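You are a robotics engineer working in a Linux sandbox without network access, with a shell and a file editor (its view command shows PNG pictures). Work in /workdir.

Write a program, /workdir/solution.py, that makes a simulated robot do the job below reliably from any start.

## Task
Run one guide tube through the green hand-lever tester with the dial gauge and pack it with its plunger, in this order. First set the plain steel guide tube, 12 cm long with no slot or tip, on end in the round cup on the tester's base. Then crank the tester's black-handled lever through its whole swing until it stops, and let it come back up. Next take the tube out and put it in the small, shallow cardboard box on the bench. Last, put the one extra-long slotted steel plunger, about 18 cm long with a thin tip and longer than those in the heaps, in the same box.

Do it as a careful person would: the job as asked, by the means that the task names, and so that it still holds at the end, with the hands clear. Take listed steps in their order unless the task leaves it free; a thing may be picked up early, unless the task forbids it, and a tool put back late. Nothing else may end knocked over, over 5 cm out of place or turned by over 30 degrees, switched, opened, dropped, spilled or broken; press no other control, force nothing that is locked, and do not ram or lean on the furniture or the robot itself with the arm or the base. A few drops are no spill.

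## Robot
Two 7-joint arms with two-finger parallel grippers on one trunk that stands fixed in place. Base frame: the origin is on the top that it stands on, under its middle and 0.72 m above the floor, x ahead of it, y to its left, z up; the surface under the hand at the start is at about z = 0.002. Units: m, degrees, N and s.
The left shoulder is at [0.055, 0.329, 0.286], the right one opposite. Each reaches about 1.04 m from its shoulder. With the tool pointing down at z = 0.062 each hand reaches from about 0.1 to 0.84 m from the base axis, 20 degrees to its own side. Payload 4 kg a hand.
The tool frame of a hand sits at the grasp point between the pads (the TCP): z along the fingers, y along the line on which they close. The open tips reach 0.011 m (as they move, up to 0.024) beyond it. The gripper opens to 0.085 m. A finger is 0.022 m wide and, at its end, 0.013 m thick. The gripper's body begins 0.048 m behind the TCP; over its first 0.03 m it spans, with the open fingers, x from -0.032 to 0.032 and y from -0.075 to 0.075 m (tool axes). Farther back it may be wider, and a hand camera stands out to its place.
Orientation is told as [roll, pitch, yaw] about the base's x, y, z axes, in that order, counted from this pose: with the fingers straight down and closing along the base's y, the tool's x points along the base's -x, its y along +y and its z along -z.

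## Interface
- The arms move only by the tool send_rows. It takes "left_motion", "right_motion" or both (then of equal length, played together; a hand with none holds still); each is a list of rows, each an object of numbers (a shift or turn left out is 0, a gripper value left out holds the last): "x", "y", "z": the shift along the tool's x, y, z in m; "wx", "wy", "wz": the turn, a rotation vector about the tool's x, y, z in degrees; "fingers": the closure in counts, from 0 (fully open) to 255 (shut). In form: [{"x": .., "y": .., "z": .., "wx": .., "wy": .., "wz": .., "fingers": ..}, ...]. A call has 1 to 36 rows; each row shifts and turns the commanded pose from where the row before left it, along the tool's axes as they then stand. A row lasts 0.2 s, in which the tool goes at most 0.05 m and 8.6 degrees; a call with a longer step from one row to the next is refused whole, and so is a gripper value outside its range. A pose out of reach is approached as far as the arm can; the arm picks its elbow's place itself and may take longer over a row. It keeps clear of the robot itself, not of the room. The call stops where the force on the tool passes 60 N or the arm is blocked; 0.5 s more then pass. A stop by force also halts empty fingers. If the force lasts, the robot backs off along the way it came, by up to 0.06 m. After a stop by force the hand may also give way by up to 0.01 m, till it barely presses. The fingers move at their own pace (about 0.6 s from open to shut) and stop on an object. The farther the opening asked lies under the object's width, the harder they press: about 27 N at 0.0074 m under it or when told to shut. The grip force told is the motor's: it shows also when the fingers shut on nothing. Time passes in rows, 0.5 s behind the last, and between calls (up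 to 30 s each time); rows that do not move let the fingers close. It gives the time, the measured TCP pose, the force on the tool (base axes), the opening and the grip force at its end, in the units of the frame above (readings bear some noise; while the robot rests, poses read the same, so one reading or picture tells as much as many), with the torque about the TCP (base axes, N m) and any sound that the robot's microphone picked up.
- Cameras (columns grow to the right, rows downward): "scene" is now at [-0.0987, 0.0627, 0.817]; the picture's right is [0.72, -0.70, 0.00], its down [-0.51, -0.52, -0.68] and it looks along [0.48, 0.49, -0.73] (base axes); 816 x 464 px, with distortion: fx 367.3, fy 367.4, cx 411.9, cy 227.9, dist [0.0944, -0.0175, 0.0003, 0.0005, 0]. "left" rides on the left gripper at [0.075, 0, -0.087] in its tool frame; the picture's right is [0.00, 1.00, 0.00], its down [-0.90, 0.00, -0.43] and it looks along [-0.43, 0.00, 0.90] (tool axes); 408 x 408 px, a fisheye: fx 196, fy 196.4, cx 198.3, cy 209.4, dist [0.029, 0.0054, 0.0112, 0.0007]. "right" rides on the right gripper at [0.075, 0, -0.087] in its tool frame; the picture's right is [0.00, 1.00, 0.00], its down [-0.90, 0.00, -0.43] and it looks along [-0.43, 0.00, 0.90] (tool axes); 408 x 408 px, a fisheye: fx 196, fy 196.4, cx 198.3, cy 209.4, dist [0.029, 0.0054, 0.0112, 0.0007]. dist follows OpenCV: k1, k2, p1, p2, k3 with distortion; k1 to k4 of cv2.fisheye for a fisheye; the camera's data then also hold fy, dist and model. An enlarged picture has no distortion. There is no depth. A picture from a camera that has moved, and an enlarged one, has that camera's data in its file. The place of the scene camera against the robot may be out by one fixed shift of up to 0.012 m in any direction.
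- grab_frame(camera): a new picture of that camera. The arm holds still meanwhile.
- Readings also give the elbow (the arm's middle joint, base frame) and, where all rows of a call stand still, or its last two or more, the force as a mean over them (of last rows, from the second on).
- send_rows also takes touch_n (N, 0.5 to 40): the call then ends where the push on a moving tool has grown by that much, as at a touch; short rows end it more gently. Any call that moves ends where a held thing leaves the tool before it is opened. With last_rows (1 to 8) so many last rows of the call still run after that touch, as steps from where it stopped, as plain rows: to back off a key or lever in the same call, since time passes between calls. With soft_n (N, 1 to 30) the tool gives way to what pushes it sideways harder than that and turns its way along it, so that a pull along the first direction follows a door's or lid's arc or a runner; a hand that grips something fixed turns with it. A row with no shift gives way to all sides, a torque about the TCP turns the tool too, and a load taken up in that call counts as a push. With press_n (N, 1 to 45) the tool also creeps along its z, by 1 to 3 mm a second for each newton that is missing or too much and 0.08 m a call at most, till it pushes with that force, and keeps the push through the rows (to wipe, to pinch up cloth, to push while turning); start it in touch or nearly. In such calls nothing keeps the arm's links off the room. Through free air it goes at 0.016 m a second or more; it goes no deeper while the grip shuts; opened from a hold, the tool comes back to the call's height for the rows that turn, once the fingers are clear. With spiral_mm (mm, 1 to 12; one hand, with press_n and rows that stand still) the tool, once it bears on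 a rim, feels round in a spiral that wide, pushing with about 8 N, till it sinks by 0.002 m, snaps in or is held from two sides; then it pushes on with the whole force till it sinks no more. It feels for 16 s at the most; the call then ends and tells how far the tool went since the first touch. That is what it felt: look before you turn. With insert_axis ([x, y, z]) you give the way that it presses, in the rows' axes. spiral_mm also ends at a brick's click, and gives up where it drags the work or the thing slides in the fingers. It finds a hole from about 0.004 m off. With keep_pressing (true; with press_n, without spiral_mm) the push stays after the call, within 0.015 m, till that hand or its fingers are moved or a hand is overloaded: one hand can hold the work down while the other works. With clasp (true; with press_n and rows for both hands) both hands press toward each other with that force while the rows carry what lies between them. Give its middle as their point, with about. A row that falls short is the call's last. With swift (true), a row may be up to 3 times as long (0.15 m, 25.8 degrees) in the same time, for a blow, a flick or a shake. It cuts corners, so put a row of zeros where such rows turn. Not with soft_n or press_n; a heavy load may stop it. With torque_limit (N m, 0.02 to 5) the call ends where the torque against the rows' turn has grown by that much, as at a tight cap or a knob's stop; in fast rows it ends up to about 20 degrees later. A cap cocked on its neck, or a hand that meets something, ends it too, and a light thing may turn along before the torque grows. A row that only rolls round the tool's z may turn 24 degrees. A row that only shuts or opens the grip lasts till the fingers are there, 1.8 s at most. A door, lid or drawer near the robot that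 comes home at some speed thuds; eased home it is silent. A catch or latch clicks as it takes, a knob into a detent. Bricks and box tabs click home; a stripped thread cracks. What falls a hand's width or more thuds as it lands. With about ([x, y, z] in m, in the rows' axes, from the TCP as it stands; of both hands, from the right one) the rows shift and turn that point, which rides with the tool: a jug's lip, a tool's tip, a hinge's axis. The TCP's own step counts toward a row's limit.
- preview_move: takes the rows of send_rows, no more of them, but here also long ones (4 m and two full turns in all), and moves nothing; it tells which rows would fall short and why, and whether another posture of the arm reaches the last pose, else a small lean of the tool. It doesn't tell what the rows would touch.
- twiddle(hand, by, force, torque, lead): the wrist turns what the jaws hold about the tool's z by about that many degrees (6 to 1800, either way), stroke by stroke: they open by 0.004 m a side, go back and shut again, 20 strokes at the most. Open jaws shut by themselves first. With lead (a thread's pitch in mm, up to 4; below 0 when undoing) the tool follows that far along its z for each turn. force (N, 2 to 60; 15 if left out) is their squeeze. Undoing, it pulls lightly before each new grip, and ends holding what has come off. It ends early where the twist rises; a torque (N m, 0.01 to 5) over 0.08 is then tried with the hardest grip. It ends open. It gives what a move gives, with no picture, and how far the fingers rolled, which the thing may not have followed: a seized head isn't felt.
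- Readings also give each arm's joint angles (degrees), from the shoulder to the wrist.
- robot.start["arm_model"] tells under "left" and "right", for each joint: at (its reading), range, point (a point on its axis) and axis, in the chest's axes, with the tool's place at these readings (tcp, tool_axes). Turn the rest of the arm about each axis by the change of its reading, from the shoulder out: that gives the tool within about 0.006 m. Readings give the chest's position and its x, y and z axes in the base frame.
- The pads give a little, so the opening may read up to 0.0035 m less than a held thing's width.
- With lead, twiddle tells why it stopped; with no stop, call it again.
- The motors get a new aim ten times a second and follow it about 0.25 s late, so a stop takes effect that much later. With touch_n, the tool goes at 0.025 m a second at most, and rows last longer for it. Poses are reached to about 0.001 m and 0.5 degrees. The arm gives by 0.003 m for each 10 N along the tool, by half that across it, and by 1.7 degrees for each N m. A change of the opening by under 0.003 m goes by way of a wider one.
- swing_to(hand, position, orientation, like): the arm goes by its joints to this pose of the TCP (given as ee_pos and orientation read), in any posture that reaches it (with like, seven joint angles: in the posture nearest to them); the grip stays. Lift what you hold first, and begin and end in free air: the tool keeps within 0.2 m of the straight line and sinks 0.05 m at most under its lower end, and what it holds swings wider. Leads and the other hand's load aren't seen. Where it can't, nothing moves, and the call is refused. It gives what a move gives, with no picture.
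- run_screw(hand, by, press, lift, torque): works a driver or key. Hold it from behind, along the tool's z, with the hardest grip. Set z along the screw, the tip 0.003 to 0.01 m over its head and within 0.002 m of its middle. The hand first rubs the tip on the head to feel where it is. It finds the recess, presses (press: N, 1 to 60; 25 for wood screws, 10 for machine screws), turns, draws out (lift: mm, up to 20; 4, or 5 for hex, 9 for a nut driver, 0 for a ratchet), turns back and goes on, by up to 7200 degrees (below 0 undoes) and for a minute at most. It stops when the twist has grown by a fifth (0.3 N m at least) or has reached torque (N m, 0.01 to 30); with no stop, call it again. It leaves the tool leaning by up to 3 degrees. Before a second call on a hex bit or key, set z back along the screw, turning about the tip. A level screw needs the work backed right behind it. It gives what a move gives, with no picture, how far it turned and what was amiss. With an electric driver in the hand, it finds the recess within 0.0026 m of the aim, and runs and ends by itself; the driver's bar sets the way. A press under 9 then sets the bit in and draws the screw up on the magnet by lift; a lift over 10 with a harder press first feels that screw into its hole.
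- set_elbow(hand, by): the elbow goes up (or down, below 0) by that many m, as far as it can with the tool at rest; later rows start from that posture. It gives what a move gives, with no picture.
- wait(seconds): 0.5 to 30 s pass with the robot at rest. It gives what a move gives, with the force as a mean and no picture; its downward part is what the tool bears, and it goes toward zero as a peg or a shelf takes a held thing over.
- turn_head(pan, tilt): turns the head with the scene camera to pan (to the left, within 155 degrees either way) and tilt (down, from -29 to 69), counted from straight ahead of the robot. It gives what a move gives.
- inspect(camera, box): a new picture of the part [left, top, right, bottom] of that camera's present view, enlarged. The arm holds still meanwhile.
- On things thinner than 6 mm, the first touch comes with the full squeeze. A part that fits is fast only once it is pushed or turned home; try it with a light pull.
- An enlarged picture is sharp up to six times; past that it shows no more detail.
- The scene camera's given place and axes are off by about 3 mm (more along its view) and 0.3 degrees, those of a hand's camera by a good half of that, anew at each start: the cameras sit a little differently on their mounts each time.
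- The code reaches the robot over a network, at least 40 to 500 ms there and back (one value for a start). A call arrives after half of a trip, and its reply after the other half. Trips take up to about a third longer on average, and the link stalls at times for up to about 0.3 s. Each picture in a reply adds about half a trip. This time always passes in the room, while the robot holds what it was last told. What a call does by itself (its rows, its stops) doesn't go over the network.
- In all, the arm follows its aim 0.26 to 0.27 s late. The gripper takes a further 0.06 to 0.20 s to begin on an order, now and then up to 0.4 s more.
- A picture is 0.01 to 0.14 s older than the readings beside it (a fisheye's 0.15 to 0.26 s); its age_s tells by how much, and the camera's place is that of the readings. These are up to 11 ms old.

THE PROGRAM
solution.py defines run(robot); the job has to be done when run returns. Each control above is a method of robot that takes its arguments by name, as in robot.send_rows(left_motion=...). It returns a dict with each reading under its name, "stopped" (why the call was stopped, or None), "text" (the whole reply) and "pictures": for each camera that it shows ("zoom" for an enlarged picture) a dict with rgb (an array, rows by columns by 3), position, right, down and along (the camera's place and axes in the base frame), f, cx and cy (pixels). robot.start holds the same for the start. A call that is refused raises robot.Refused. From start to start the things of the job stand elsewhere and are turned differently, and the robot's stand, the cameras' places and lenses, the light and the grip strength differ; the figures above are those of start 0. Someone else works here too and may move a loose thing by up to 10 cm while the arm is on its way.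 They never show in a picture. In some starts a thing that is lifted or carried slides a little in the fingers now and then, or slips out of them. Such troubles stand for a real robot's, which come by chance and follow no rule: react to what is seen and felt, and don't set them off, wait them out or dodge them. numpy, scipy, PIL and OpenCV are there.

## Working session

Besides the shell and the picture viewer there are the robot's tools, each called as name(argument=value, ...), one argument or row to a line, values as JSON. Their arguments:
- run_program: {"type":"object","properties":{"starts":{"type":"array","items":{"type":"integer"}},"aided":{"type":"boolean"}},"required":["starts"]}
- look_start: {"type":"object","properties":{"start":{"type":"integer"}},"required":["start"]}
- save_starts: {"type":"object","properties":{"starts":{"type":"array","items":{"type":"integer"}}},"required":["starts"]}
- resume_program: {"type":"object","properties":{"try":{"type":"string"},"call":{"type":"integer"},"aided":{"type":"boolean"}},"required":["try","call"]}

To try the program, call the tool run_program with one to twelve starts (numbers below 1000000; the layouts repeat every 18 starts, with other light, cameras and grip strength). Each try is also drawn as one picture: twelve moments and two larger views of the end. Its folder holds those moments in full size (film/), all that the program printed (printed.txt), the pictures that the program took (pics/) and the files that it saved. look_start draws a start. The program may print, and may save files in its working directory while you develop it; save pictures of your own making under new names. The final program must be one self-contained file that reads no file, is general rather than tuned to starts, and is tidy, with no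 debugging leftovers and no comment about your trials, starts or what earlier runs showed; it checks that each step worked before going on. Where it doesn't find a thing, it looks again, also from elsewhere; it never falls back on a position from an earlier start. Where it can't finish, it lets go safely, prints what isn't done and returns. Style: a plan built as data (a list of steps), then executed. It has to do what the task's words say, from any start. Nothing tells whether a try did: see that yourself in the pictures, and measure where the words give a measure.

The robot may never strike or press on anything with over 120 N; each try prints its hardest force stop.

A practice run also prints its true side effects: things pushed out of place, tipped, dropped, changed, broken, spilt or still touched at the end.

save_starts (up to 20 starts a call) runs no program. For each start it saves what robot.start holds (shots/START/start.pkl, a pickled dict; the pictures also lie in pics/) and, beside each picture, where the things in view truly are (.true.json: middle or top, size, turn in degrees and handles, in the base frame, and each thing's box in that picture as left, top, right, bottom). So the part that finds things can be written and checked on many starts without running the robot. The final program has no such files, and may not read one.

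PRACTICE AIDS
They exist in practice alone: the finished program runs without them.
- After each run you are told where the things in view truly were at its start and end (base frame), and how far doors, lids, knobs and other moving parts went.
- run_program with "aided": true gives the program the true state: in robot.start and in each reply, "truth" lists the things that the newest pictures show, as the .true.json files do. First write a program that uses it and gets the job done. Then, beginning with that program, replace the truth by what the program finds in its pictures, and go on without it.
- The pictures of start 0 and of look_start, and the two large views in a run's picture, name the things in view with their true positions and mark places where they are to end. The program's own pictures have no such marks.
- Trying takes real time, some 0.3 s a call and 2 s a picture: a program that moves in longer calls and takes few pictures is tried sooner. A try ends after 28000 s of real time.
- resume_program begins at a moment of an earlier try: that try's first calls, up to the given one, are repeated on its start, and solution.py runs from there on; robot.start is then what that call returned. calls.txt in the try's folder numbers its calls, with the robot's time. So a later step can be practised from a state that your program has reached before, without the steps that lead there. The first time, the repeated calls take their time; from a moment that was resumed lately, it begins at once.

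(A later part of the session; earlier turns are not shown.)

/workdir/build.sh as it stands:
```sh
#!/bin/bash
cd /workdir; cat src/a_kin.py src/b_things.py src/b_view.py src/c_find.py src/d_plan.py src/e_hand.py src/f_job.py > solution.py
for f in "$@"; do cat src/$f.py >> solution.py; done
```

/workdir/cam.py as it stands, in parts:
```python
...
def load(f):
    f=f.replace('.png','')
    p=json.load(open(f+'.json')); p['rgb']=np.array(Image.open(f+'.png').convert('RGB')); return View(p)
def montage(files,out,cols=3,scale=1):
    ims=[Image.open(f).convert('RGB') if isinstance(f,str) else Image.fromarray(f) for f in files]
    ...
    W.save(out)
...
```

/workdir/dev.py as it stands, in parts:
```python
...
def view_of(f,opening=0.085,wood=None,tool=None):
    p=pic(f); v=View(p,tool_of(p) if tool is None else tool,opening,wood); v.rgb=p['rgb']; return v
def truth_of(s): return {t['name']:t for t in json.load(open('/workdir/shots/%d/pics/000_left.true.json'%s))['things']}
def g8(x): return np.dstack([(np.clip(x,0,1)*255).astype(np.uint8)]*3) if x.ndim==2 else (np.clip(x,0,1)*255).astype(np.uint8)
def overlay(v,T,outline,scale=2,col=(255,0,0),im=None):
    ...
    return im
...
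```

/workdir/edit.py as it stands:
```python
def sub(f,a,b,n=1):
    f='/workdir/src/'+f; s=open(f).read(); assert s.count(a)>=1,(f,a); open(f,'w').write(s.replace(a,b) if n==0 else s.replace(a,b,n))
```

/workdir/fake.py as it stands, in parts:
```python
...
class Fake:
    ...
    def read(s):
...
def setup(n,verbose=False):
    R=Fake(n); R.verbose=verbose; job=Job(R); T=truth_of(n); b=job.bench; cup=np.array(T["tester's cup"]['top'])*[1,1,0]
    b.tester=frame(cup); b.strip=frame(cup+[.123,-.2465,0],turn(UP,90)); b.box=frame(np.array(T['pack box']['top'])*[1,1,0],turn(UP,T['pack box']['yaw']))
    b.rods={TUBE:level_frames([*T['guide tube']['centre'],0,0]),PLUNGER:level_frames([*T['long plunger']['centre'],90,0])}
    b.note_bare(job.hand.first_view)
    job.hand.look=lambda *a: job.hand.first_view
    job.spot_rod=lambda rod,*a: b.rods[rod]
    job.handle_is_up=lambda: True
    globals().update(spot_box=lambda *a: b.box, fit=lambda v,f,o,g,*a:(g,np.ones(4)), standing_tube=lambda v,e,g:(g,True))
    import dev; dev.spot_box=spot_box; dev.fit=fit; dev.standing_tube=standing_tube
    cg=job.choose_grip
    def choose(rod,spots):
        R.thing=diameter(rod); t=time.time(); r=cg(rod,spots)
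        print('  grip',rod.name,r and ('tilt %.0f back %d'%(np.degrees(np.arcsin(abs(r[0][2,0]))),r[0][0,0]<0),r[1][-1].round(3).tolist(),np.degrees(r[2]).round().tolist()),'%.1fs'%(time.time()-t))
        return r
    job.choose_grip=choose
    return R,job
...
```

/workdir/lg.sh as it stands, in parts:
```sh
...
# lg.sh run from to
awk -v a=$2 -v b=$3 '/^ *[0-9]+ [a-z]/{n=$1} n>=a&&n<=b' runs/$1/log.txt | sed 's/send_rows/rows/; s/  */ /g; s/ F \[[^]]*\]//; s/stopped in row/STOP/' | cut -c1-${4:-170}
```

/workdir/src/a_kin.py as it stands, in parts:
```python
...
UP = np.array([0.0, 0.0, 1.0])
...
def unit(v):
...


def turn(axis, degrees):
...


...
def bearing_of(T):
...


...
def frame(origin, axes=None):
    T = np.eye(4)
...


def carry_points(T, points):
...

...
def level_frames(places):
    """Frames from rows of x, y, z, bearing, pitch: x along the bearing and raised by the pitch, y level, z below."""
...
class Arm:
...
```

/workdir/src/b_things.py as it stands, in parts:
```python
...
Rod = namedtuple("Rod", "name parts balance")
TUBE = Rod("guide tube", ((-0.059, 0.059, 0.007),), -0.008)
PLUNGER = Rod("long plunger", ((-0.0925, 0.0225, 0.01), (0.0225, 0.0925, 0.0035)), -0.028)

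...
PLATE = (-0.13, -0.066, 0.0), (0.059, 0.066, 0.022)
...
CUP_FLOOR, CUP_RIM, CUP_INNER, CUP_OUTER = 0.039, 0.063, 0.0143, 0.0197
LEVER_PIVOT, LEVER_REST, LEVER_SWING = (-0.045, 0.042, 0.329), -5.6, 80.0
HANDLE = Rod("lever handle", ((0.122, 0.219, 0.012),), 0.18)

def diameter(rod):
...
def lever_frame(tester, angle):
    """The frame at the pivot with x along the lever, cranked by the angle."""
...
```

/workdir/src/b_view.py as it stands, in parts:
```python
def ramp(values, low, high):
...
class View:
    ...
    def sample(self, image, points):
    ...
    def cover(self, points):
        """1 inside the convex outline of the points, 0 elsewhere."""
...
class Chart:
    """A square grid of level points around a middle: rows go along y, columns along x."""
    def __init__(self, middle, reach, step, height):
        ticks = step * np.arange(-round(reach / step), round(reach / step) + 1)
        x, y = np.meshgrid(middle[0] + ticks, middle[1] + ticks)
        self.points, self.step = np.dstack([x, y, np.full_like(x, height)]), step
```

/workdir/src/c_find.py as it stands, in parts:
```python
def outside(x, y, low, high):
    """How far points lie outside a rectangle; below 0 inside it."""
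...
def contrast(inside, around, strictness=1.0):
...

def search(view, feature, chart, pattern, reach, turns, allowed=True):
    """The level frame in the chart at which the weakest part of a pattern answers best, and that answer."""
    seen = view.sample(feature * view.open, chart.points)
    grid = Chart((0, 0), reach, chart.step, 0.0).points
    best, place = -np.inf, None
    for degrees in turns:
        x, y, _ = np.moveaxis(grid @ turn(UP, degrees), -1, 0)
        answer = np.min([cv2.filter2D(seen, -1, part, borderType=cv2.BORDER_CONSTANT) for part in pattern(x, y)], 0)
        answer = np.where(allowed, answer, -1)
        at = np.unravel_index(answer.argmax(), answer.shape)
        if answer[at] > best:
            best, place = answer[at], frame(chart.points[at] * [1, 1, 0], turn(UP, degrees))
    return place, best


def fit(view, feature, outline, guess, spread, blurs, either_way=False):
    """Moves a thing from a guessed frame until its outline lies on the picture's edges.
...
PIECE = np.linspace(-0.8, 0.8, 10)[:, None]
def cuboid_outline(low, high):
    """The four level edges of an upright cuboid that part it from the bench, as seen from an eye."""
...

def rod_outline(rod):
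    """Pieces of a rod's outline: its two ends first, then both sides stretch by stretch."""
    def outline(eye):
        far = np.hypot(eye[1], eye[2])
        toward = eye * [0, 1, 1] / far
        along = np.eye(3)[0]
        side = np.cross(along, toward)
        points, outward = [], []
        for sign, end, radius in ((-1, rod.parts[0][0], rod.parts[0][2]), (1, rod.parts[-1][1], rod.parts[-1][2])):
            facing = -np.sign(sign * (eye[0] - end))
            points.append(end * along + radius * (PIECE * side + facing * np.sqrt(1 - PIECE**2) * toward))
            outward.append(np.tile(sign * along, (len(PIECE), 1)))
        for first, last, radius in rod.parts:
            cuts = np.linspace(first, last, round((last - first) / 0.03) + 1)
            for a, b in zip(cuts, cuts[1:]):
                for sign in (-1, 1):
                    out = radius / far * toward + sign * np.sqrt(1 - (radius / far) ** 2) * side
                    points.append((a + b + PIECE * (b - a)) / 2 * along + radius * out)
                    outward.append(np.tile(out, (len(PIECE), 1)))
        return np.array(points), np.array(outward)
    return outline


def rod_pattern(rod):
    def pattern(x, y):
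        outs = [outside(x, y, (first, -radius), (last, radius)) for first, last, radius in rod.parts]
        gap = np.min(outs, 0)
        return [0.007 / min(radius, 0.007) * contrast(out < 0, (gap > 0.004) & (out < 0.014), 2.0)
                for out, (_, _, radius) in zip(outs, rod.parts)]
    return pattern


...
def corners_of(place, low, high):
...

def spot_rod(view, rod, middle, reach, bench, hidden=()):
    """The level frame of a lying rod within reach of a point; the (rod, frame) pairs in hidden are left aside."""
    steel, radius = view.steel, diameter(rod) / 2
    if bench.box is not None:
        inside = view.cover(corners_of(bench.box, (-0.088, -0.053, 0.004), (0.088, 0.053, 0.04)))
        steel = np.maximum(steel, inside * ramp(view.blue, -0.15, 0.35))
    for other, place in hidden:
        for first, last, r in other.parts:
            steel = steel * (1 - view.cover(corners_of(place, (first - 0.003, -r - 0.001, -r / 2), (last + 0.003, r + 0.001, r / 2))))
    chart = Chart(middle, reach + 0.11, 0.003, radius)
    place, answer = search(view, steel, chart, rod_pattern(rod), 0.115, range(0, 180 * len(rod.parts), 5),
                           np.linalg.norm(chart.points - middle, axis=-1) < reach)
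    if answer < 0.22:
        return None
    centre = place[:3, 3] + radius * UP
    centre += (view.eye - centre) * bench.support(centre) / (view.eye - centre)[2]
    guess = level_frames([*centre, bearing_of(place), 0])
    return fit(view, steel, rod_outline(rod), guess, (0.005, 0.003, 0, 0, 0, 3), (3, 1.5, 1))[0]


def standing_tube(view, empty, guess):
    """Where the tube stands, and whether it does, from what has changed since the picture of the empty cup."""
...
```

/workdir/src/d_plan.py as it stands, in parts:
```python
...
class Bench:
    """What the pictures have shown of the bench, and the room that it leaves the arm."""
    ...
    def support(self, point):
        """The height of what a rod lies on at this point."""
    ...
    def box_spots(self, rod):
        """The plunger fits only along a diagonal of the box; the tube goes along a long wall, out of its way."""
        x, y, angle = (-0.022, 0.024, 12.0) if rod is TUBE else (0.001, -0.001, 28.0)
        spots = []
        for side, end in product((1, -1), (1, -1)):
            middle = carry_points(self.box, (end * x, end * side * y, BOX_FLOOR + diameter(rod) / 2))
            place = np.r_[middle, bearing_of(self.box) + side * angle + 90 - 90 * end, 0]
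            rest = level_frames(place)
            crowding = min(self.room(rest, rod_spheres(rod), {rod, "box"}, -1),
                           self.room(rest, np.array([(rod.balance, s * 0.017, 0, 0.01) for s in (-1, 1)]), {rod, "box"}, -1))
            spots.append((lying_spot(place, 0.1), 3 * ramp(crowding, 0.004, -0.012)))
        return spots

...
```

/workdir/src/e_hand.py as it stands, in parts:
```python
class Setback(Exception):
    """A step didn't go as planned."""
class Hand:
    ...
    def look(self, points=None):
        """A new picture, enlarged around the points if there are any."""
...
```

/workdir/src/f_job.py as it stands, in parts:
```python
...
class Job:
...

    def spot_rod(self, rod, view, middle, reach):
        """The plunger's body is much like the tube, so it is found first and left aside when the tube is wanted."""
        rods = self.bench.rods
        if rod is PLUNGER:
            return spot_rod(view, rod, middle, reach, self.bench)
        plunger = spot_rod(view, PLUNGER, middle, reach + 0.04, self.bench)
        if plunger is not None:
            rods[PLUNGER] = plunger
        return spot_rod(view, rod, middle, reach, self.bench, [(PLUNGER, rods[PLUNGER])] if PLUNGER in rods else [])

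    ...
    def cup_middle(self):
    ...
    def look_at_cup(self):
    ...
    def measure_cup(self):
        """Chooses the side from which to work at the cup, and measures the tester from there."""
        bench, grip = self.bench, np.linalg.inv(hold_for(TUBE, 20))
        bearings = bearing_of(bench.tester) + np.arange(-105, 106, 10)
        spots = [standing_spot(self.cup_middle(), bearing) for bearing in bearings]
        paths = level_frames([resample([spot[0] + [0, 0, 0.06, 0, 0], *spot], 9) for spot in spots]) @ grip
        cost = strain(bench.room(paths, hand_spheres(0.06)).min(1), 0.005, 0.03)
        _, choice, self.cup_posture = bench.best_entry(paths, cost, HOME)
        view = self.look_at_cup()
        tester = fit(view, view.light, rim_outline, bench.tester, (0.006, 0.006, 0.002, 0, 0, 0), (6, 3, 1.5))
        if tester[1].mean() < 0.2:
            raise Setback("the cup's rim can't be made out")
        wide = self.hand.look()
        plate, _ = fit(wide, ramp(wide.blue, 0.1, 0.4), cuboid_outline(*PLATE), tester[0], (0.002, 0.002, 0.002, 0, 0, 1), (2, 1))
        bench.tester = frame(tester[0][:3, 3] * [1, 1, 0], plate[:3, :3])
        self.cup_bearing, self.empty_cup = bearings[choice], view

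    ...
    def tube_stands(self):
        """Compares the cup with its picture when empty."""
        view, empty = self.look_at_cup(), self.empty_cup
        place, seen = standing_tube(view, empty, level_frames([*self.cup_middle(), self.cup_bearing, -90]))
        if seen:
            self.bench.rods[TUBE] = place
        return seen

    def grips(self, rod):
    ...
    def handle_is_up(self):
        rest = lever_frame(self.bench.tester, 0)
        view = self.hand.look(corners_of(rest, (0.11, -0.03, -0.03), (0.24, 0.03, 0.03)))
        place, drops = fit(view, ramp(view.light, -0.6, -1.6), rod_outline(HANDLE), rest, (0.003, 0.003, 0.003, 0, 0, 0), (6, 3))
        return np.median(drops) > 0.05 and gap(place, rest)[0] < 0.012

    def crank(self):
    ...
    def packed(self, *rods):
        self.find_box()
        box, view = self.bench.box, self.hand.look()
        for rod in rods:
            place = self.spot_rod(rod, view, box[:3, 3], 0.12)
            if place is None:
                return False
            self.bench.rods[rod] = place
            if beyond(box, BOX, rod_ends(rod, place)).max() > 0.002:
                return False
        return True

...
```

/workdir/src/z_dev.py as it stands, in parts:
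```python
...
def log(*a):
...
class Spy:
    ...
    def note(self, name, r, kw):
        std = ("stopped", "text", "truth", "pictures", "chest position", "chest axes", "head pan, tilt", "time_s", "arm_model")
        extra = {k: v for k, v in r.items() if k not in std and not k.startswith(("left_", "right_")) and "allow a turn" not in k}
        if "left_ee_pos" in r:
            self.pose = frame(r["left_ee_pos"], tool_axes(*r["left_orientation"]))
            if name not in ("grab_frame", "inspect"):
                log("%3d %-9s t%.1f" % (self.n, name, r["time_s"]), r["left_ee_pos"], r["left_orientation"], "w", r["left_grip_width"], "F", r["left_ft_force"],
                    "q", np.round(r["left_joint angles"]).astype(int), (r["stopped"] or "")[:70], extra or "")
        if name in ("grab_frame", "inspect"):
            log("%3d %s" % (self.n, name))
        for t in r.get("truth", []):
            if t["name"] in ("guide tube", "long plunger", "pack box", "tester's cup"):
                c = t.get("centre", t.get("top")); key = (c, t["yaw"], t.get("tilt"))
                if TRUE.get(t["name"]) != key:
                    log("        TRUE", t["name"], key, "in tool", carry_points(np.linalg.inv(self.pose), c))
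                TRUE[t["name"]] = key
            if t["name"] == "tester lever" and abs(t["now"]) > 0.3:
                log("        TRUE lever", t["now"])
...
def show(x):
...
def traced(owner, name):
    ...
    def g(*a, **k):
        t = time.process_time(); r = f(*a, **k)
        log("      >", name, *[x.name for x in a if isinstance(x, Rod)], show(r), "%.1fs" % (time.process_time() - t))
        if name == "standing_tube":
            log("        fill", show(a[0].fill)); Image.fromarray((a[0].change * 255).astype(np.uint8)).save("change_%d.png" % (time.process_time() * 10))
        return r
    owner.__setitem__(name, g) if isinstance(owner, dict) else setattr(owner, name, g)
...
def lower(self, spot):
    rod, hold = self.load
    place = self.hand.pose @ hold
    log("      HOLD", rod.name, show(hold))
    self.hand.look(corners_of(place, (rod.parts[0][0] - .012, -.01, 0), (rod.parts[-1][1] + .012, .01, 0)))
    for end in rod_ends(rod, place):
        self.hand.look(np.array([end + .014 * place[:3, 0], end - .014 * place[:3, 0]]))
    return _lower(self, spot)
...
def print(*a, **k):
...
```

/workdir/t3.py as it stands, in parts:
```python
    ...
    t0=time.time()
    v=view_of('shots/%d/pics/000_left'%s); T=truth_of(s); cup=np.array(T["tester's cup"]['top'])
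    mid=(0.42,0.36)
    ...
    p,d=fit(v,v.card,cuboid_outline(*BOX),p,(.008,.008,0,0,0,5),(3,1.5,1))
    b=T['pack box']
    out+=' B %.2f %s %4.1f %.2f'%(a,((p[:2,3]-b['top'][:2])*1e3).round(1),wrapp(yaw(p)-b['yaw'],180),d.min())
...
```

```bash
cd /workdir; python3 - <<'EOF'
from edit import sub
sub('c_find.py','''        for first, last, radius in rod.parts:
            cuts = np.linspace(first, last, round((last - first) / 0.03) + 1)
            for a, b in zip(cuts, cuts[1:]):
                for sign in (-1, 1):
                    out = radius / far * toward + sign * np.sqrt(1 - (radius / far) ** 2) * side
                    points.append((a + b + PIECE * (b - a)) / 2 * along + radius * out)
                    outward.append(np.tile(out, (len(PIECE), 1)))
''','''        for (first, last, radius), sign in product(stretches(rod), (-1, 1)):
            out = radius / far * toward + sign * np.sqrt(1 - (radius / far) ** 2) * side
            points.append((first + last + PIECE * (last - first)) / 2 * along + radius * out)
            outward.append(np.tile(out, (len(PIECE), 1)))
''')
sub('c_find.py','''def rod_outline(rod):''','''def stretches(rod):
    """The rod's parts, cut into short cylinders."""
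    for first, last, radius in rod.parts:
        cuts = np.linspace(first, last, round((last - first) / 0.038) + 1)
        yield from ((a, b, radius) for a, b in zip(cuts, cuts[1:]))


def rod_outline(rod):''')
sub('c_find.py','''def rod_pattern(rod):
    def pattern(x, y):
        outs = [outside(x, y, (first, -radius), (last, radius)) for first, last, radius in rod.parts]
        gap = np.min(outs, 0)
        return [0.007 / min(radius, 0.007) * contrast(out < 0, (gap > 0.004) & (out < 0.014), 2.0)
                for out, (_, _, radius) in zip(outs, rod.parts)]
    return pattern
''','''def rod_pattern(rod, strictness):
    def pattern(x, y):
        outs = [outside(x, y, (first, -radius), (last, radius)) for first, last, radius in stretches(rod)]
        off = np.min(outs, 0)
        return [0.007 / min(radius, 0.007) * contrast(out < 0, (off > 0.004) & (out < 0.014), strictness)
                for out, (_, _, radius) in zip(outs, stretches(rod))]
    return pattern
''')
s=open('src/c_find.py').read()
s=s[:s.index('def spot_rod')]+'''def spot_rod(view, rod, middle, reach, bench, hidden=(), boxed=False):
    """The level frame of a lying rod within reach of a point; the (rod, frame) pairs in hidden are left aside."""
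    steel, radius = view.steel, diameter(rod) / 2
    if bench.box is not None:
        inside = view.cover(corners_of(bench.box, (-0.092, -0.057, 0.004), (0.092, 0.057, 0.03)))
        steel = inside * ramp(view.blue, -0.15, 0.35) + (1 - inside) * steel * (not boxed)
    for other, place in hidden:
        for first, last, r in other.parts:
            steel = steel * (1 - view.cover(corners_of(place, (first - 0.003, -r - 0.001, -r / 2), (last + 0.003, r + 0.001, r / 2))))
    chart = Chart(middle, reach + 0.11, 0.003, radius)
    place, answer = search(view, steel, chart, rod_pattern(rod, 1 if boxed else 2), 0.11, range(0, 180 * len(rod.parts), 5),
                           np.linalg.norm(chart.points - middle, axis=-1) < reach)
    if answer < 0.2:
        return None
    centre = place[:3, 3] + radius * UP
    centre += (view.eye - centre) * bench.support(centre) / (view.eye - centre)[2]
    guess = level_frames([*centre, bearing_of(place), 0])
    return fit(view, steel, rod_outline(rod), guess, (0.005, 0.003, 0, 0, 0, 3), (3, 1.5, 1))[0]


def prominence(view, feature, rod, place):
    """How much more of a feature a rod shows than the ground beside it, on the rod's weakest stretch."""
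    side = unit(np.cross(place[:3, 0], view.eye - place[:3, 3]))
    margins = []
    for first, last, radius in stretches(rod):
        band = carry_points(place, np.linspace(first, last, 12)[:, None] * [1, 0, 0]) + radius * PIECE[:, None] / 2 * side
        on, left, right = (np.median(view.sample(feature, band + by * radius * side)) for by in (0, -1.8, 1.8))
        margins.append(on - (left + right) / 2)
    return min(margins)


def changes(view, before, place):
    """Where a picture differs from an earlier one from the same pose, for things as far off as the place."""
    rows, columns = np.mgrid[:len(view.open), :len(view.open)]
    rays = np.dstack([(np.dstack([columns, rows]) - view.middle) / view.focal, np.ones_like(rows)]) @ view.axes
    points = view.eye + rays * np.linalg.norm(place - view.eye)
    now, then = (cv2.GaussianBlur(colour, (0, 0), 1.0) for colour in (view.colour, before.sample(before.colour, points)))
    now -= np.median(now - then, (0, 1))
    change = now - np.clip(now, cv2.erode(then, np.ones((7, 7))), cv2.dilate(then, np.ones((7, 7))))
    return ramp(np.linalg.norm(change * np.float32([1, 2, 1]), axis=-1), 0.02, 0.12) * before.sample(before.open, points)
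'''
open('src/c_find.py','w').write(s)
sub('b_things.py','HANDLE = Rod("lever handle", ((0.122, 0.219, 0.012),), 0.18)','HANDLE = Rod("lever handle", ((0.122, 0.216, 0.012),), 0.18)')
EOF
cat > t7.py <<'EOF'
from dev import *
ims=[]
for run,f,cup in (('009_start0','050_zoom',(.31,.535,0)),('009_start4','043_zoom',(.36,.535,0))):
    v0=view_of('runs/%s/pics/000_left'%run); v=view_of('runs/%s/pics/%s'%(run,f),0.07,v0.wood)
    print([round(float(prominence(v,-v.light,HANDLE,lever_frame(frame(np.array(cup)+[d,0,0]),0))),2) for d in np.arange(-.012,.0121,.003)])
run='009_start0'; v0=view_of('runs/%s/pics/000_left'%run); e=view_of('runs/%s/pics/008_zoom'%run,.085,v0.wood)
for f in ('043','074','106','124','195'):
    v=view_of('runs/%s/pics/%s_zoom'%(run,f),.085,v0.wood)
    g=level_frames([.31,.535,.098,-45,-90]); c=changes(v,e,g[:3,3]); 
    p,d=fit(v,c,rod_outline(TUBE),g,(0.001, 0.004, 0, 0, 0, 0.5), (8, 4, 2)); ims.append(overlay(v,p,rod_outline(TUBE),1,im=g8(c).copy()))
    print(f,p[:3,3],prominence(v,c,TUBE,p))
montage(ims,'/tmp/m.png',5,.7)
R=pickle.load(open('shots/0/start.pkl','rb')); b=Bench(Arm(R,'left'))
import dev
def search2(*a,**k):
    r=search0(*a,**k); print('%.2f'%r[1],r[0][:2,3].round(2),end=' '); return r
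search0=search; dev.search=search2
for s in range(18):
    v=view_of('shots/%d/pics/000_left'%s); T=truth_of(s); b.tester=frame(np.array(T["tester's cup"]['top'])*[1,1,0]); b.box=frame(np.array(T['pack box']['top'])*[1,1,0],turn(UP,T['pack box']['yaw']))
    mid=np.array([.42,.36,0]); t=time.time()
    p=spot_rod(v,PLUNGER,mid,.35,b); q=spot_rod(v,TUBE,mid,.35,b,[(PLUNGER,p)]); print('|',end=' ')
    spot_rod(v,PLUNGER,mid,.35,b,[(PLUNGER,p)]); spot_rod(v,TUBE,mid,.35,b,[(PLUNGER,p),(TUBE,q)]); print('%.0fs'%(time.time()-t))
EOF
python3 t7.py
```

```text
[0.15, 0.77, 1.0, 1.07, 1.05, 0.9, 0.74, 0.46, -0.48]
[0.51, 0.82, 0.86, 0.87, 0.78, 0.73, 0.68, 0.44, -0.22]
043 [0.309  0.534  0.0996] 0.12811823
074 [0.3088 0.5338 0.0996] 0.092490315
106 [0.3103 0.5353 0.098 ] 0.0
124 [0.3107 0.5357 0.0989] 0.0
195 [0.3089 0.5339 0.098 ] 0.0
0.53 [0.18 0.24] 0.62 [0.29 0.21] | 0.04 [0.17 0.53] 0.15 [0.56 0.1 ] 16s
0.57 [0.23 0.34] 0.59 [0.34 0.31] | 0.06 [0.23 0.65] 0.23 [0.23 0.61] 16s
0.59 [0.18 0.34] 0.64 [0.29 0.31] | 0.05 [0.29 0.31] 0.17 [0.19 0.61] 16s
0.59 [0.18 0.29] 0.55 [0.29 0.26] | 0.18 [0.6  0.15] 0.18 [0.59 0.15] 16s
0.56 [0.23 0.24] 0.58 [0.34 0.21] | 0.05 [0.22 0.56] 0.20 [0.6  0.07] 16s
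0.50 [0.23 0.29] 0.52 [0.34 0.26] | 0.19 [0.64 0.15] 0.26 [0.64 0.14] 17s
0.53 [0.18 0.29] 0.51 [0.29 0.26] | 0.20 [0.61 0.14] 0.20 [0.61 0.14] 17s
0.48 [0.23 0.24] 0.48 [0.34 0.21] | 0.06 [0.22 0.56] 0.21 [0.6  0.07] 17s
0.56 [0.18 0.29] 0.57 [0.29 0.26] | 0.21 [0.6  0.15] 0.22 [0.61 0.15] 17s
0.51 [0.23 0.24] 0.60 [0.34 0.21] | 0.05 [0.22 0.56] 0.20 [0.6  0.07] 17s
0.50 [0.23 0.24] 0.54 [0.34 0.21] | 0.03 [0.22 0.56] 0.22 [0.6  0.07] 16s
0.55 [0.18 0.29] 0.57 [0.29 0.26] | 0.19 [0.6  0.15] 0.31 [0.61 0.14] 17s
0.56 [0.18 0.29] 0.59 [0.29 0.26] | 0.21 [0.6  0.15] 0.25 [0.62 0.15] 17s
0.50 [0.23 0.29] 0.49 [0.34 0.26] | 0.27 [0.64 0.15] 0.28 [0.64 0.15] 17s
0.60 [0.18 0.34] 0.64 [0.29 0.31] | 0.04 [0.59 0.14] 0.16 [0.55 0.2 ] 17s
0.57 [0.23 0.29] 0.53 [0.34 0.26] | 0.28 [0.64 0.15] 0.26 [0.67 0.14] 16s
0.58 [0.18 0.29] 0.64 [0.29 0.26] | 0.22 [0.59 0.15] 0.39 [0.62 0.14] 16s
0.52 [0.18 0.29] 0.54 [0.28 0.26] | 0.23 [0.6  0.15] 0.28 [0.61 0.15] 16s
```

View /tmp/m.png

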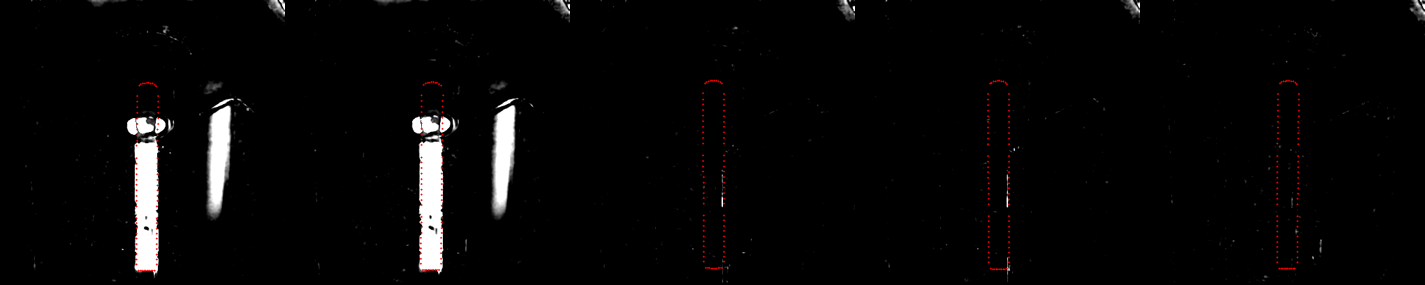

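```bash
cd /workdir; python3 - <<'EOF'
from edit import sub
sub('c_find.py','def search(view, feature, chart, pattern, reach, turns, allowed=True):','def search(view, feature, chart, pattern, reach, turns, doubt=0.0):')
sub('c_find.py','''        answer = np.where(allowed, answer, -1)
''','''        answer = answer - doubt
''')
sub('c_find.py','''                           np.linalg.norm(chart.points - middle, axis=-1) < reach)
    if answer > 0.35:''','''                           chart.far > reach)
    if answer > 0.35:''')
sub('c_find.py','''                           np.linalg.norm(chart.points - middle, axis=-1) < reach)
    if answer < 0.2:''','''                           0.7 * chart.far * (not boxed) + (chart.far > reach))
    if answer < 0.2:''')
sub('b_view.py','''        self.points, self.step = np.dstack([x, y, np.full_like(x, height)]), step
''','''        self.points, self.step = np.dstack([x, y, np.full_like(x, height)]), step
        self.far = np.hypot(x - middle[0], y - middle[1])
''')
sub('c_find.py','round((last - first) / 0.038) + 1)','max(round((last - first) / 0.038), 1) + 1)')
sub('b_things.py','''PLUNGER = Rod(''','''TUBE_ABOVE_RIM = Rod("guide tube", ((-0.059, -0.045, 0.007), (-0.045, 0.02, 0.007)), 0.0)
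PLUNGER = Rod(''')
sub('f_job.py','''        view, empty = self.look_at_cup(), self.empty_cup
        place, seen = standing_tube(view, empty, level_frames([*self.cup_middle(), self.cup_bearing, -90]))
        if seen:
            self.bench.rods[TUBE] = place
        return seen
''','''        view, upright = self.look_at_cup(), level_frames([*self.cup_middle(), self.cup_bearing, -90])
        change = changes(view, self.empty_cup, self.cup_middle())
        place, _ = fit(view, change, rod_outline(TUBE), upright, (0.001, 0.004, 0, 0, 0, 0.5), (8, 4, 2))
        if prominence(view, change, TUBE_ABOVE_RIM, place) < 0.25:
            return False
        self.bench.rods[TUBE] = place
        return True
''')
sub('f_job.py','''        place, drops = fit(view, ramp(view.light, -0.6, -1.6), rod_outline(HANDLE), rest, (0.003, 0.003, 0.003, 0, 0, 0), (6, 3))
        return np.median(drops) > 0.05 and gap(place, rest)[0] < 0.012
''','''        return prominence(view, -view.light, HANDLE, rest) > 0.2
''')
sub('f_job.py','''        view = self.look_at_cup()
        tester = fit(view, view.light, rim_outline, bench.tester, (0.006, 0.006, 0.002, 0, 0, 0), (6, 3, 1.5))
        if tester[1].mean() < 0.2:
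            raise Setback("the cup's rim can't be made out")
        wide = self.hand.look()
        plate, _ = fit(wide, ramp(wide.blue, 0.1, 0.4), cuboid_outline(*PLATE), tester[0], (0.002, 0.002, 0.002, 0, 0, 1), (2, 1))
        bench.tester = frame(tester[0][:3, 3] * [1, 1, 0], plate[:3, :3])
''','''        view = self.look_at_cup()
        tester, drops = fit(view, view.light, rim_outline, bench.tester, (0.006, 0.006, 0.001, 0, 0, 0), (6, 3, 1.5))
        if drops.mean() < 0.2:
            raise Setback("the cup's rim can't be made out")
        close = self.hand.look(carry_points(tester, [CUP_RIM * UP]))
        tester, _ = fit(close, close.light, rim_outline, tester, (0.003, 0.003, 0.002, 0, 0, 0), (4, 2))
        bench.tester = frame(tester[:3, 3] * [1, 1, 0], tester[:3, :3])
''')
sub('f_job.py','''    def spot_rod(self, rod, view, middle, reach):''','''    def spot_rod(self, rod, view, middle, reach, boxed=False):''')
sub('f_job.py','''            return spot_rod(view, rod, middle, reach, self.bench)
        plunger = spot_rod(view, PLUNGER, middle, reach + 0.04, self.bench)''','''            return spot_rod(view, rod, middle, reach, self.bench, boxed=boxed)
        plunger = spot_rod(view, PLUNGER, middle, reach + 0.04, self.bench, boxed=boxed)''')
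sub('f_job.py','''[(PLUNGER, rods[PLUNGER])] if PLUNGER in rods else [])''','''[(PLUNGER, rods[PLUNGER])] if PLUNGER in rods else [], boxed)''')
sub('f_job.py','''self.spot_rod(rod, view, box[:3, 3], 0.12)''','''self.spot_rod(rod, view, box[:3, 3], 0.07, boxed=True)''')
sub('d_plan.py','''the tube goes along a long wall, out of its way."""
        x, y, angle = (-0.022, 0.024, 12.0) if''','''the tube goes beside that diagonal."""
        x, y, angle = (-0.032, 0.013, 33.0) if''')
sub('z_dev.py','''        if name == "standing_tube":
            log("        fill", show(a[0].fill)); Image.fromarray((a[0].change * 255).astype(np.uint8)).save("change_%d.png" % (time.process_time() * 10))
''','')
sub('z_dev.py','"standing_tube"','"prominence"')
sub('z_dev.py','''    log("      HOLD", rod.name, show(hold))
    self.hand.look(corners_of(place, (rod.parts[0][0] - .012, -.01, 0), (rod.parts[-1][1] + .012, .01, 0)))
''','''    log("      HOLD", rod.name, show(hold))
    self.hand.look(corners_of(place, (rod.parts[0][0] - .012, -.01, 0), (rod.parts[-1][1] + .012, .01, 0)))
''')
sub('z_dev.py','''and "allow a turn" not in k}''','''and "allow a turn" not in k and "stopped" not in k}''')
EOF
sed -i 's/standing_tube=lambda v,e,g:(g,True))/changes=lambda *a:0, prominence=lambda *a:1)/; s/dev.standing_tube=standing_tube/dev.changes=changes; dev.prominence=prominence/; s/job.spot_rod=lambda rod,\*a: /job.spot_rod=lambda rod,*a,**k: /' fake.py; python3 fake.py q 1 | cut -c1-150; ./build.sh z_dev
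```

```text
start 1
  cup bearing -45.0 [16. 59. 35. 76. 27. 93. 52.]
  grip guide tube ('tilt 30 back 0', [0.341, 0.31, 0.007, 180.0, 0.0], [-24.0, 47.0, -43.0, 102.0, 23.0, 73.0, 151.0]) 0.4s
  grip guide tube ('tilt 20 back 0', [0.36, 0.635, 0.098, -45.0, -90.0], [15.0, 65.0, 34.0, 77.0, 25.0, 88.0, 48.0]) 0.5s
  grip long plunger ('tilt 40 back 0', [0.23, 0.343, 0.01, 90.0, 0.0], [53.0, 32.0, 0.0, 137.0, -149.0, -49.0, 9.0]) 1.1s
  robot time 198 cpu 20 margin 20 [[-0.032, 0.013, 0.003, 33.0, 0.0], [-0.001, -0.001, 0.006, 152.0, -0.0]]
```

run_program(
  starts=[1,2,3,5],
  aided=true,
)

```text
start 1: the program ran to its end; ended at 262 s after 110 calls; force stops 0; side effects: none; picture: runs/010_start1/film.png
truly, at the start (base frame, m): guide tube middle [0.341, 0.31, 0.007], turned 90.0 degrees; tester's cup top [0.36, 0.635, 0.039], turned 90.0 degrees; tester lever middle [0.303, 0.677, 0.445], turned to -0.0 degrees (shut 0.0, open 80.0); pack box top [0.654, 0.417, 0.004], turned -88.0 degrees; long plunger middle [0.23, 0.343, 0.01], turned -90.0 degrees; tester ram middle [0.36, 0.635, 0.334], slid to -0.0 (shut 0.0, open 0.06); slotted plunger middle [0.393, -0.326, 0.019], turned 73.0 degrees; slotted plunger middle [0.391, -0.233, 0.029], turned -85.0 degrees; slotted plunger middle [0.409, -0.445, 0.04], turned 60.0 degrees; slotted plunger middle [0.381, -0.373, 0.011], turned -55.0 degrees; small striker middle [0.454, -0.275, 0.025], turned -49.0 degrees; wide chrome muzzle middle [0.409, -0.512, 0.053], turned 156.0 degrees; slotted plunger middle [0.298, -0.303, 0.011], turned 135.0 degrees; small striker middle [0.299, -0.369, 0.008], turned -94.0 degrees; small striker middle [0.519, -0.372, 0.042], turned -109.0 degrees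; slotted plunger middle [0.346, -0.274, 0.011], turned -19.0 degrees
truly, at the end (base frame, m): guide tube middle [0.357, 0.636, 0.098], turned -63.0 degrees; tester's cup top [0.36, 0.635, 0.039], turned 90.0 degrees; tester lever middle [0.303, 0.677, 0.445], turned to -0.0 degrees (shut 0.0, open 80.0); pack box top [0.654, 0.417, 0.004], turned -88.0 degrees; long plunger middle [0.23, 0.343, 0.01], turned -90.0 degrees; tester ram middle [0.36, 0.635, 0.334], slid to 0.0 (shut 0.0, open 0.06); slotted plunger middle [0.393, -0.326, 0.019], turned 73.0 degrees; slotted plunger middle [0.391, -0.233, 0.029], turned -85.0 degrees; slotted plunger middle [0.409, -0.445, 0.04], turned 60.0 degrees; slotted plunger middle [0.381, -0.373, 0.011], turned -55.0 degrees; small striker middle [0.454, -0.275, 0.025], turned -49.0 degrees; wide chrome muzzle middle [0.409, -0.512, 0.053], turned 156.0 degrees; slotted plunger middle [0.298, -0.303, 0.011], turned 135.0 degrees; small striker middle [0.299, -0.369, 0.008], turned -94.0 degrees; small striker middle [0.519, -0.372, 0.042], turned -109.0 degrees; slotted plunger middle [0.346, -0.274, 0.011], turned -19.0 degrees
truly, parts that move: tester lever turns from 0 (shut) to 80 (open) degrees: -0 at the start, -0 to 73.7 on the way, -0 at the end; tester ram slides from 0 (shut) to 60 (open) mm: -0 at the start, -0 to 53.4 on the way, 0 at the end; tester platen slides from 0 (shut) to 6 (open) mm: -0 at the start, -0 to 0.2 on the way, 0.1 at the end; punch plunger slides from 0 (shut) to 18 (open) mm: -0 at the start, -0 to -0 on the way, -0 at the end
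Done: find the tester and its cup
Done: set the guide tube on end in the cup
crank the lever to its stop and let it come back up: the check failed
crank the lever to its stop and let it come back up: the check failed
crank the lever to its stop and let it come back up: the check failed
crank the lever to its stop and let it come back up: the check failed
crank the lever to its stop and let it come back up: the check failed
Not done: crank the lever to its stop and let it come back up; put the guide tube in the box; put the long plunger in the box

start 2: the program ran to its end; ended at 323 s after 124 calls; force stops 0; side effects: none; picture: runs/010_start2/film.png
truly, at the start (base frame, m): guide tube middle [0.291, 0.31, 0.007], turned 90.0 degrees; tester's cup top [0.31, 0.635, 0.039], turned 90.0 degrees; tester lever middle [0.253, 0.677, 0.445], turned to -0.0 degrees (shut 0.0, open 80.0); pack box top [0.572, 0.452, 0.004], turned -163.0 degrees; long plunger middle [0.18, 0.343, 0.01], turned -90.0 degrees; tester ram middle [0.31, 0.635, 0.334], slid to -0.0 (shut 0.0, open 0.06); small striker middle [0.469, -0.372, 0.042], turned -109.0 degrees; small striker middle [0.404, -0.275, 0.025], turned -49.0 degrees; slotted plunger middle [0.359, -0.445, 0.04], turned 60.0 degrees; slotted plunger middle [0.341, -0.233, 0.029], turned -85.0 degrees; slotted plunger middle [0.343, -0.326, 0.019], turned 73.0 degrees; slotted plunger middle [0.331, -0.373, 0.011], turned -55.0 degrees; wide chrome muzzle middle [0.359, -0.512, 0.053], turned 156.0 degrees; small striker middle [0.406, -0.291, 0.008], turned -119.0 degrees; thin tube middle [0.351, -0.281, 0.008], turned 72.0 degrees; slotted plunger middle [0.455, -0.454, 0.027], turned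 -155.0 degrees
truly, at the end (base frame, m): guide tube middle [0.547, 0.42, 0.011], turned -106.0 degrees; tester's cup top [0.31, 0.635, 0.039], turned 90.0 degrees; tester lever middle [0.253, 0.677, 0.445], turned to -0.0 degrees (shut 0.0, open 80.0); pack box top [0.574, 0.445, 0.004], turned -164.0 degrees; long plunger middle [0.572, 0.445, 0.014], turned 73.0 degrees; small packing box middle [0.574, 0.445, 0.025], turned -164.0 degrees; spring punch middle [0.628, 0.201, 0.014], turned 89.0 degrees; punch plunger middle [0.554, 0.203, 0.014], slid to -0.0 (shut 0.0, open 0.018); oily rag middle [0.59, 0.618, 0.001]; punch plunger middle [0.569, 0.171, 0.014], slid to -0.0 (shut 0.0, open 0.018); spring punch middle [0.643, 0.173, 0.014], turned 91.0 degrees; spring punch middle [0.632, 0.144, 0.014], turned 93.0 degrees; punch plunger middle [0.559, 0.14, 0.014], slid to -0.0 (shut 0.0, open 0.018); small striker middle [0.469, -0.372, 0.042], turned -109.0 degrees; small striker middle [0.404, -0.275, 0.025], turned -49.0 degrees; slotted plunger middle [0.359, -0.445, 0.04], turned 60.0 degrees
truly, parts that move: tester lever turns from 0 (shut) to 80 (open) degrees: -0 at the start, -0 to 80 on the way, -0 at the end; tester ram slides from 0 (shut) to 60 (open) mm: -0 at the start, -0 to 58 on the way, 0 at the end; tester platen slides from 0 (shut) to 6 (open) mm: -0 at the start, -0 to 0.2 on the way, -0 at the end; punch plunger slides from 0 (shut) to 18 (open) mm: -0 at the start, -0 to -0 on the way, -0 at the end
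Done: find the tester and its cup
Done: set the guide tube on end in the cup
Done: crank the lever to its stop and let it come back up
Done: put the guide tube in the box
Done: put the long plunger in the box

start 3: the program ran to its end; ended at 286 s after 107 calls; force stops 0; side effects: none; picture: runs/010_start3/film.png
truly, at the start (base frame, m): guide tube middle [0.291, 0.26, 0.007], turned 90.0 degrees; tester's cup top [0.31, 0.585, 0.039], turned 90.0 degrees; tester lever middle [0.253, 0.627, 0.445], turned to -0.0 degrees (shut 0.0, open 80.0); pack box top [0.611, 0.28, 0.004], turned -17.0 degrees; long plunger middle [0.18, 0.293, 0.01], turned -90.0 degrees; tester ram middle [0.31, 0.585, 0.334], slid to -0.0 (shut 0.0, open 0.06); slotted plunger middle [0.341, -0.283, 0.029], turned -85.0 degrees; small striker middle [0.404, -0.325, 0.025], turned -49.0 degrees; slotted plunger middle [0.343, -0.376, 0.019], turned 73.0 degrees; small striker middle [0.469, -0.422, 0.042], turned -109.0 degrees; slotted plunger middle [0.289, -0.245, 0.023], turned 93.0 degrees; slotted plunger middle [0.338, -0.272, 0.014], turned -3.0 degrees; small striker middle [0.406, -0.341, 0.008], turned -119.0 degrees; thin tube middle [0.351, -0.331, 0.008], turned 72.0 degrees; slotted plunger middle [0.331, -0.423, 0.011], turned -55.0 degrees; slotted plunger middle [0.333, -0.291, 0.011], turned -98.0 degrees
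truly, at the end (base frame, m): guide tube middle [0.583, 0.304, 0.011], turned 105.0 degrees; tester lever middle [0.253, 0.627, 0.445], turned to -0.0 degrees (shut 0.0, open 80.0); pack box top [0.611, 0.28, 0.004], turned -17.0 degrees; long plunger middle [0.611, 0.278, 0.014], turned 51.0 degrees; small packing box middle [0.611, 0.28, 0.025], turned -17.0 degrees; punch plunger middle [0.554, 0.153, 0.014], slid to -0.0 (shut 0.0, open 0.018); spring punch middle [0.628, 0.151, 0.014], turned 89.0 degrees; punch plunger middle [0.569, 0.121, 0.014], slid to -0.0 (shut 0.0, open 0.018); spring punch middle [0.643, 0.123, 0.014], turned 91.0 degrees; punch plunger middle [0.559, 0.09, 0.014], slid to -0.0 (shut 0.0, open 0.018); spring punch middle [0.632, 0.094, 0.014], turned 93.0 degrees; spring punch middle [0.522, 0.013, 0.014], turned 92.0 degrees; clear bag middle [0.618, 0.011, 0.011]; slotted plunger middle [0.41, 0.047, 0.026], turned 80.0 degrees; slotted plunger middle [0.405, 0.058, 0.011], turned 73.0 degrees; punch plunger middle [0.449, 0.01, 0.014], slid to -0.0 (shut 0.0, open 0.018)
truly, parts that move: tester lever turns from 0 (shut) to 80 (open) degrees: -0 at the start, -0 to 79.7 on the way, -0 at the end; tester ram slides from 0 (shut) to 60 (open) mm: -0 at the start, -0 to 57.8 on the way, 0 at the end; tester platen slides from 0 (shut) to 6 (open) mm: -0 at the start, -0 to 0.2 on the way, -0 at the end; punch plunger slides from 0 (shut) to 18 (open) mm: -0 at the start, -0 to -0 on the way, -0 at the end
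Done: find the tester and its cup
Done: set the guide tube on end in the cup
Done: crank the lever to its stop and let it come back up
Done: put the guide tube in the box
Done: put the long plunger in the box

start 5: the program ran to its end; ended at 268 s after 102 calls; force stops 0; side effects: none; picture: runs/010_start5/film.png
truly, at the start (base frame, m): guide tube middle [0.341, 0.26, 0.007], turned 90.0 degrees; tester's cup top [0.36, 0.585, 0.039], turned 90.0 degrees; tester lever middle [0.303, 0.627, 0.445], turned to -0.0 degrees (shut 0.0, open 80.0); pack box top [0.654, 0.314, 0.004], turned -9.0 degrees; long plunger middle [0.23, 0.293, 0.01], turned -90.0 degrees; tester ram middle [0.36, 0.585, 0.334], slid to -0.0 (shut 0.0, open 0.06); slotted plunger middle [0.391, -0.283, 0.029], turned -85.0 degrees; slotted plunger middle [0.393, -0.376, 0.019], turned 73.0 degrees; slotted plunger middle [0.339, -0.245, 0.023], turned 93.0 degrees; small striker middle [0.454, -0.325, 0.025], turned -49.0 degrees; slotted plunger middle [0.383, -0.291, 0.011], turned -98.0 degrees; slotted plunger middle [0.346, -0.324, 0.011], turned -19.0 degrees; thin tube middle [0.401, -0.331, 0.008], turned 72.0 degrees; slotted plunger middle [0.388, -0.272, 0.014], turned -3.0 degrees; slotted plunger middle [0.298, -0.353, 0.011], turned 135.0 degrees; slotted plunger middle [0.381, -0.423, 0.011], turned -55.0 degrees
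truly, at the end (base frame, m): guide tube middle [0.618, 0.307, 0.011], turned 48.0 degrees; tester lever middle [0.303, 0.627, 0.445], turned to -0.0 degrees (shut 0.0, open 80.0); pack box top [0.655, 0.315, 0.004], turned -10.0 degrees; long plunger middle [0.654, 0.314, 0.014], turned 21.0 degrees; small packing box middle [0.655, 0.315, 0.025], turned -10.0 degrees; punch plunger middle [0.604, 0.153, 0.014], slid to -0.0 (shut 0.0, open 0.018); spring punch middle [0.678, 0.151, 0.014], turned 89.0 degrees; punch plunger middle [0.619, 0.121, 0.014], slid to -0.0 (shut 0.0, open 0.018); spring punch middle [0.693, 0.123, 0.014], turned 91.0 degrees; punch plunger middle [0.609, 0.09, 0.014], slid to -0.0 (shut 0.0, open 0.018); oily rag middle [0.64, 0.568, 0.001]; spring punch middle [0.682, 0.094, 0.014], turned 93.0 degrees; slotted plunger middle [0.391, -0.283, 0.029], turned -85.0 degrees; slotted plunger middle [0.393, -0.376, 0.019], turned 73.0 degrees; slotted plunger middle [0.339, -0.245, 0.023], turned 93.0 degrees; spring punch middle [0.572, 0.013, 0.014], turned 92.0 degrees
truly, parts that move: tester lever turns from 0 (shut) to 80 (open) degrees: -0 at the start, -0 to 80 on the way, -0 at the end; tester ram slides from 0 (shut) to 60 (open) mm: -0 at the start, -0 to 58 on the way, 0 at the end; tester platen slides from 0 (shut) to 6 (open) mm: -0 at the start, -0 to 0.1 on the way, -0 at the end; punch plunger slides from 0 (shut) to 18 (open) mm: -0 at the start, -0 to -0 on the way, -0 at the end
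Done: find the tester and its cup
Done: set the guide tube on end in the cup
Done: crank the lever to its stop and let it come back up
Done: put the guide tube in the box
Done: put the long plunger in the box
```

```bash
cd /workdir; grep -n "prominence\|####" runs/010_start1/log.txt | head -5; awk '/Done: set the/{f=1} f' runs/010_start1/log.txt | head -26 | sed 's/send_rows/rows/; s/  */ /g' | cut -c1-175; for s in 2 3 5; do awk '/Done: set the/{f=1} /Done: crank/{f=0} f' runs/010_start$s/log.txt | grep -B1 "TRUE lever" | grep -v "^--" | head -4 | sed 's/send_rows/rows/; s/  */ /g' | cut -c1-150; done
```

```text
25:#### Done: find the tester and its cup
87:      > prominence guide tube 1.0 0.0s
88:#### Done: set the guide tube on end in the cup
94:      > prominence lever handle 1.0657187 0.0s
112:#### crank the lever to its stop and let it come back up: the check failed
#### Done: set the guide tube on end in the cup
 39 swing_to t99.0 [0.4298, 0.7521, 0.7402] [-63.6, 67.7, 165.0] w 0.0853 F [-0.2, 0.2, 0.1] q [-49 -6 -1 80 6 26 14] 
 40 swing_to t101.3 [0.1594, 0.8333, 0.6104] [43.1, 55.8, -55.1] w 0.0853 F [-0.2, -0.1, 0.2] q [-84 -11 -2 94 -11 32 -13] 
 41 swing_to t103.5 [0.2693, 0.6057, 0.5358] [16.9, 70.8, -89.9] w 0.0853 F [0.2, 0.4, -0.5] q [-91 -43 -27 122 -10 27 -14] 
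 42 rows t104.5 [0.2688, 0.6058, 0.5357] [16.8, 70.8, -89.9] w 0.0704 F [-0.1, 0.2, -0.3] q [-91 -43 -26 122 -10 27 -14] 
 43 inspect
 > prominence lever handle 1.0657187 0.0s
 > handle_is_up True 0.0s
 44 rows t109.9 [0.294, 0.6878, 0.5061] [16.8, 70.8, -89.9] w 0.0704 F [0.3, 0.0, 0.4] q [-101 -30 -37 123 -9 11 -15] 
 45 rows t111.5 [0.2997, 0.6856, 0.507] [16.4, 70.6, -90.8] w 0.023 F [8.1, -4.4, 0.6] q [-101 -30 -38 122 -9 12 -15] 
 46 rows t116.7 [0.4764, 0.6859, 0.405] [-66.6, 19.2, -160.1] w 0.0236 F [8.7, 1.7, 5.8] q [-150 -55 -92 86 6 50 0] 
 TRUE lever 69.7
 47 rows t118.2 [0.4767, 0.6859, 0.4045] [-66.8, 19.1, -160.4] w 0.0236 F [-0.5, 0.5, 1.6] q [-150 -55 -92 86 6 50 0] stopped in row 4 (left hand): the force on the tool chang
 TRUE lever 69.9
 48 rows t119.9 [0.4776, 0.6858, 0.403] [-67.0, 18.6, -160.4] w 0.023 F [2.9, 4.0, 2.1] q [-150 -55 -92 86 6 50 0] stopped in row 5 (left hand): the force on the tool changed 
 TRUE lever 70.4
 49 rows t121.6 [0.4783, 0.6858, 0.4012] [-67.1, 17.9, -160.5] w 0.0236 F [-0.1, 1.1, 1.9] q [-150 -55 -93 86 6 50 0] stopped in row 5 (left hand): the force on the tool chang
 TRUE lever 71.1
 50 rows t126.4 [0.3189, 0.6859, 0.5072] [-1.8, 70.1, -108.0] w 0.0236 F [-2.5, -0.2, -6.2] q [-109 -32 -45 119 -8 16 -14] 
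 TRUE lever 6.1
 51 rows t129.0 [0.3016, 0.6858, 0.5068] [14.4, 70.7, -92.7] w 0.0232 F [-0.8, 1.0, -6.4] q [-102 -31 -38 122 -10 12 -14] 
 TRUE lever 0.6
 52 rows t130.6 [0.3021, 0.6858, 0.5071] [14.5, 70.8, -92.7] w 0.0706 F [-0.2, 0.7, 0.1] q [-102 -31 -39 122 -10 12 -14] 
 53 rows t133.0 [0.2746, 0.6046, 0.5361] [15.1, 70.1, -92.0] w 0.0706 F [-0.8, -0.2, -0.5] q [-91 -43 -27 120 -10 28 -14] 
#### crank the lever to its stop and let it come back up: the check failed
 54 rows t134.0 [0.2746, 0.6045, 0.536] [15.1, 70.1, -92.0] w 0.0852 F [0.4, 0.3, 0.8] q [-91 -43 -27 120 -10 28 -14] 
 39 rows t120.6 [0.426, 0.6828, 0.407] [-80.6, 24.0, -157.4] w 0.0231 F [4.9, -2.2, 4.9] q [-149 -56 -99 95 31 51 -30] 
 TRUE lever 69.9
 40 rows t125.0 [0.4373, 0.6828, 0.3774] [-84.5, 14.6, -159.3] w 0.0231 F [5.0, -4.1, 10.6] q [-150 -61 -103 94 33 51 -28] {'heard': 'thud'}
 TRUE lever 80.0
 43 rows t126.5 [0.4267, 0.6298, 0.4069] [-95.1, 28.9, -157.7] w 0.0235 F [6.8, -2.7, 7.7] q [-146 -66 -102 93 36 63 -45] 
 TRUE lever 70.2
 44 rows t131.2 [0.4371, 0.6298, 0.3791] [-98.6, 19.7, -159.5] w 0.0235 F [0.3, -1.2, 3.0] q [-147 -70 -104 94 37 62 -42] stopped in row 21 (left hand
 TRUE lever 79.7
 37 rows t112.3 [0.4759, 0.6318, 0.4063] [-53.0, 14.7, -161.8] w 0.0234 F [3.7, -3.8, 5.2] q [ 0 21 10 86 52 78 -30] 
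 TRUE lever 69.2
 38 rows t116.8 [0.4876, 0.6318, 0.3747] [-56.8, 5.4, -163.1] w 0.0231 F [7.7, -2.3, 8.6] q [ 0 28 10 84 53 81 -26] {'heard': 'thud'}
 TRUE lever 80.0
```

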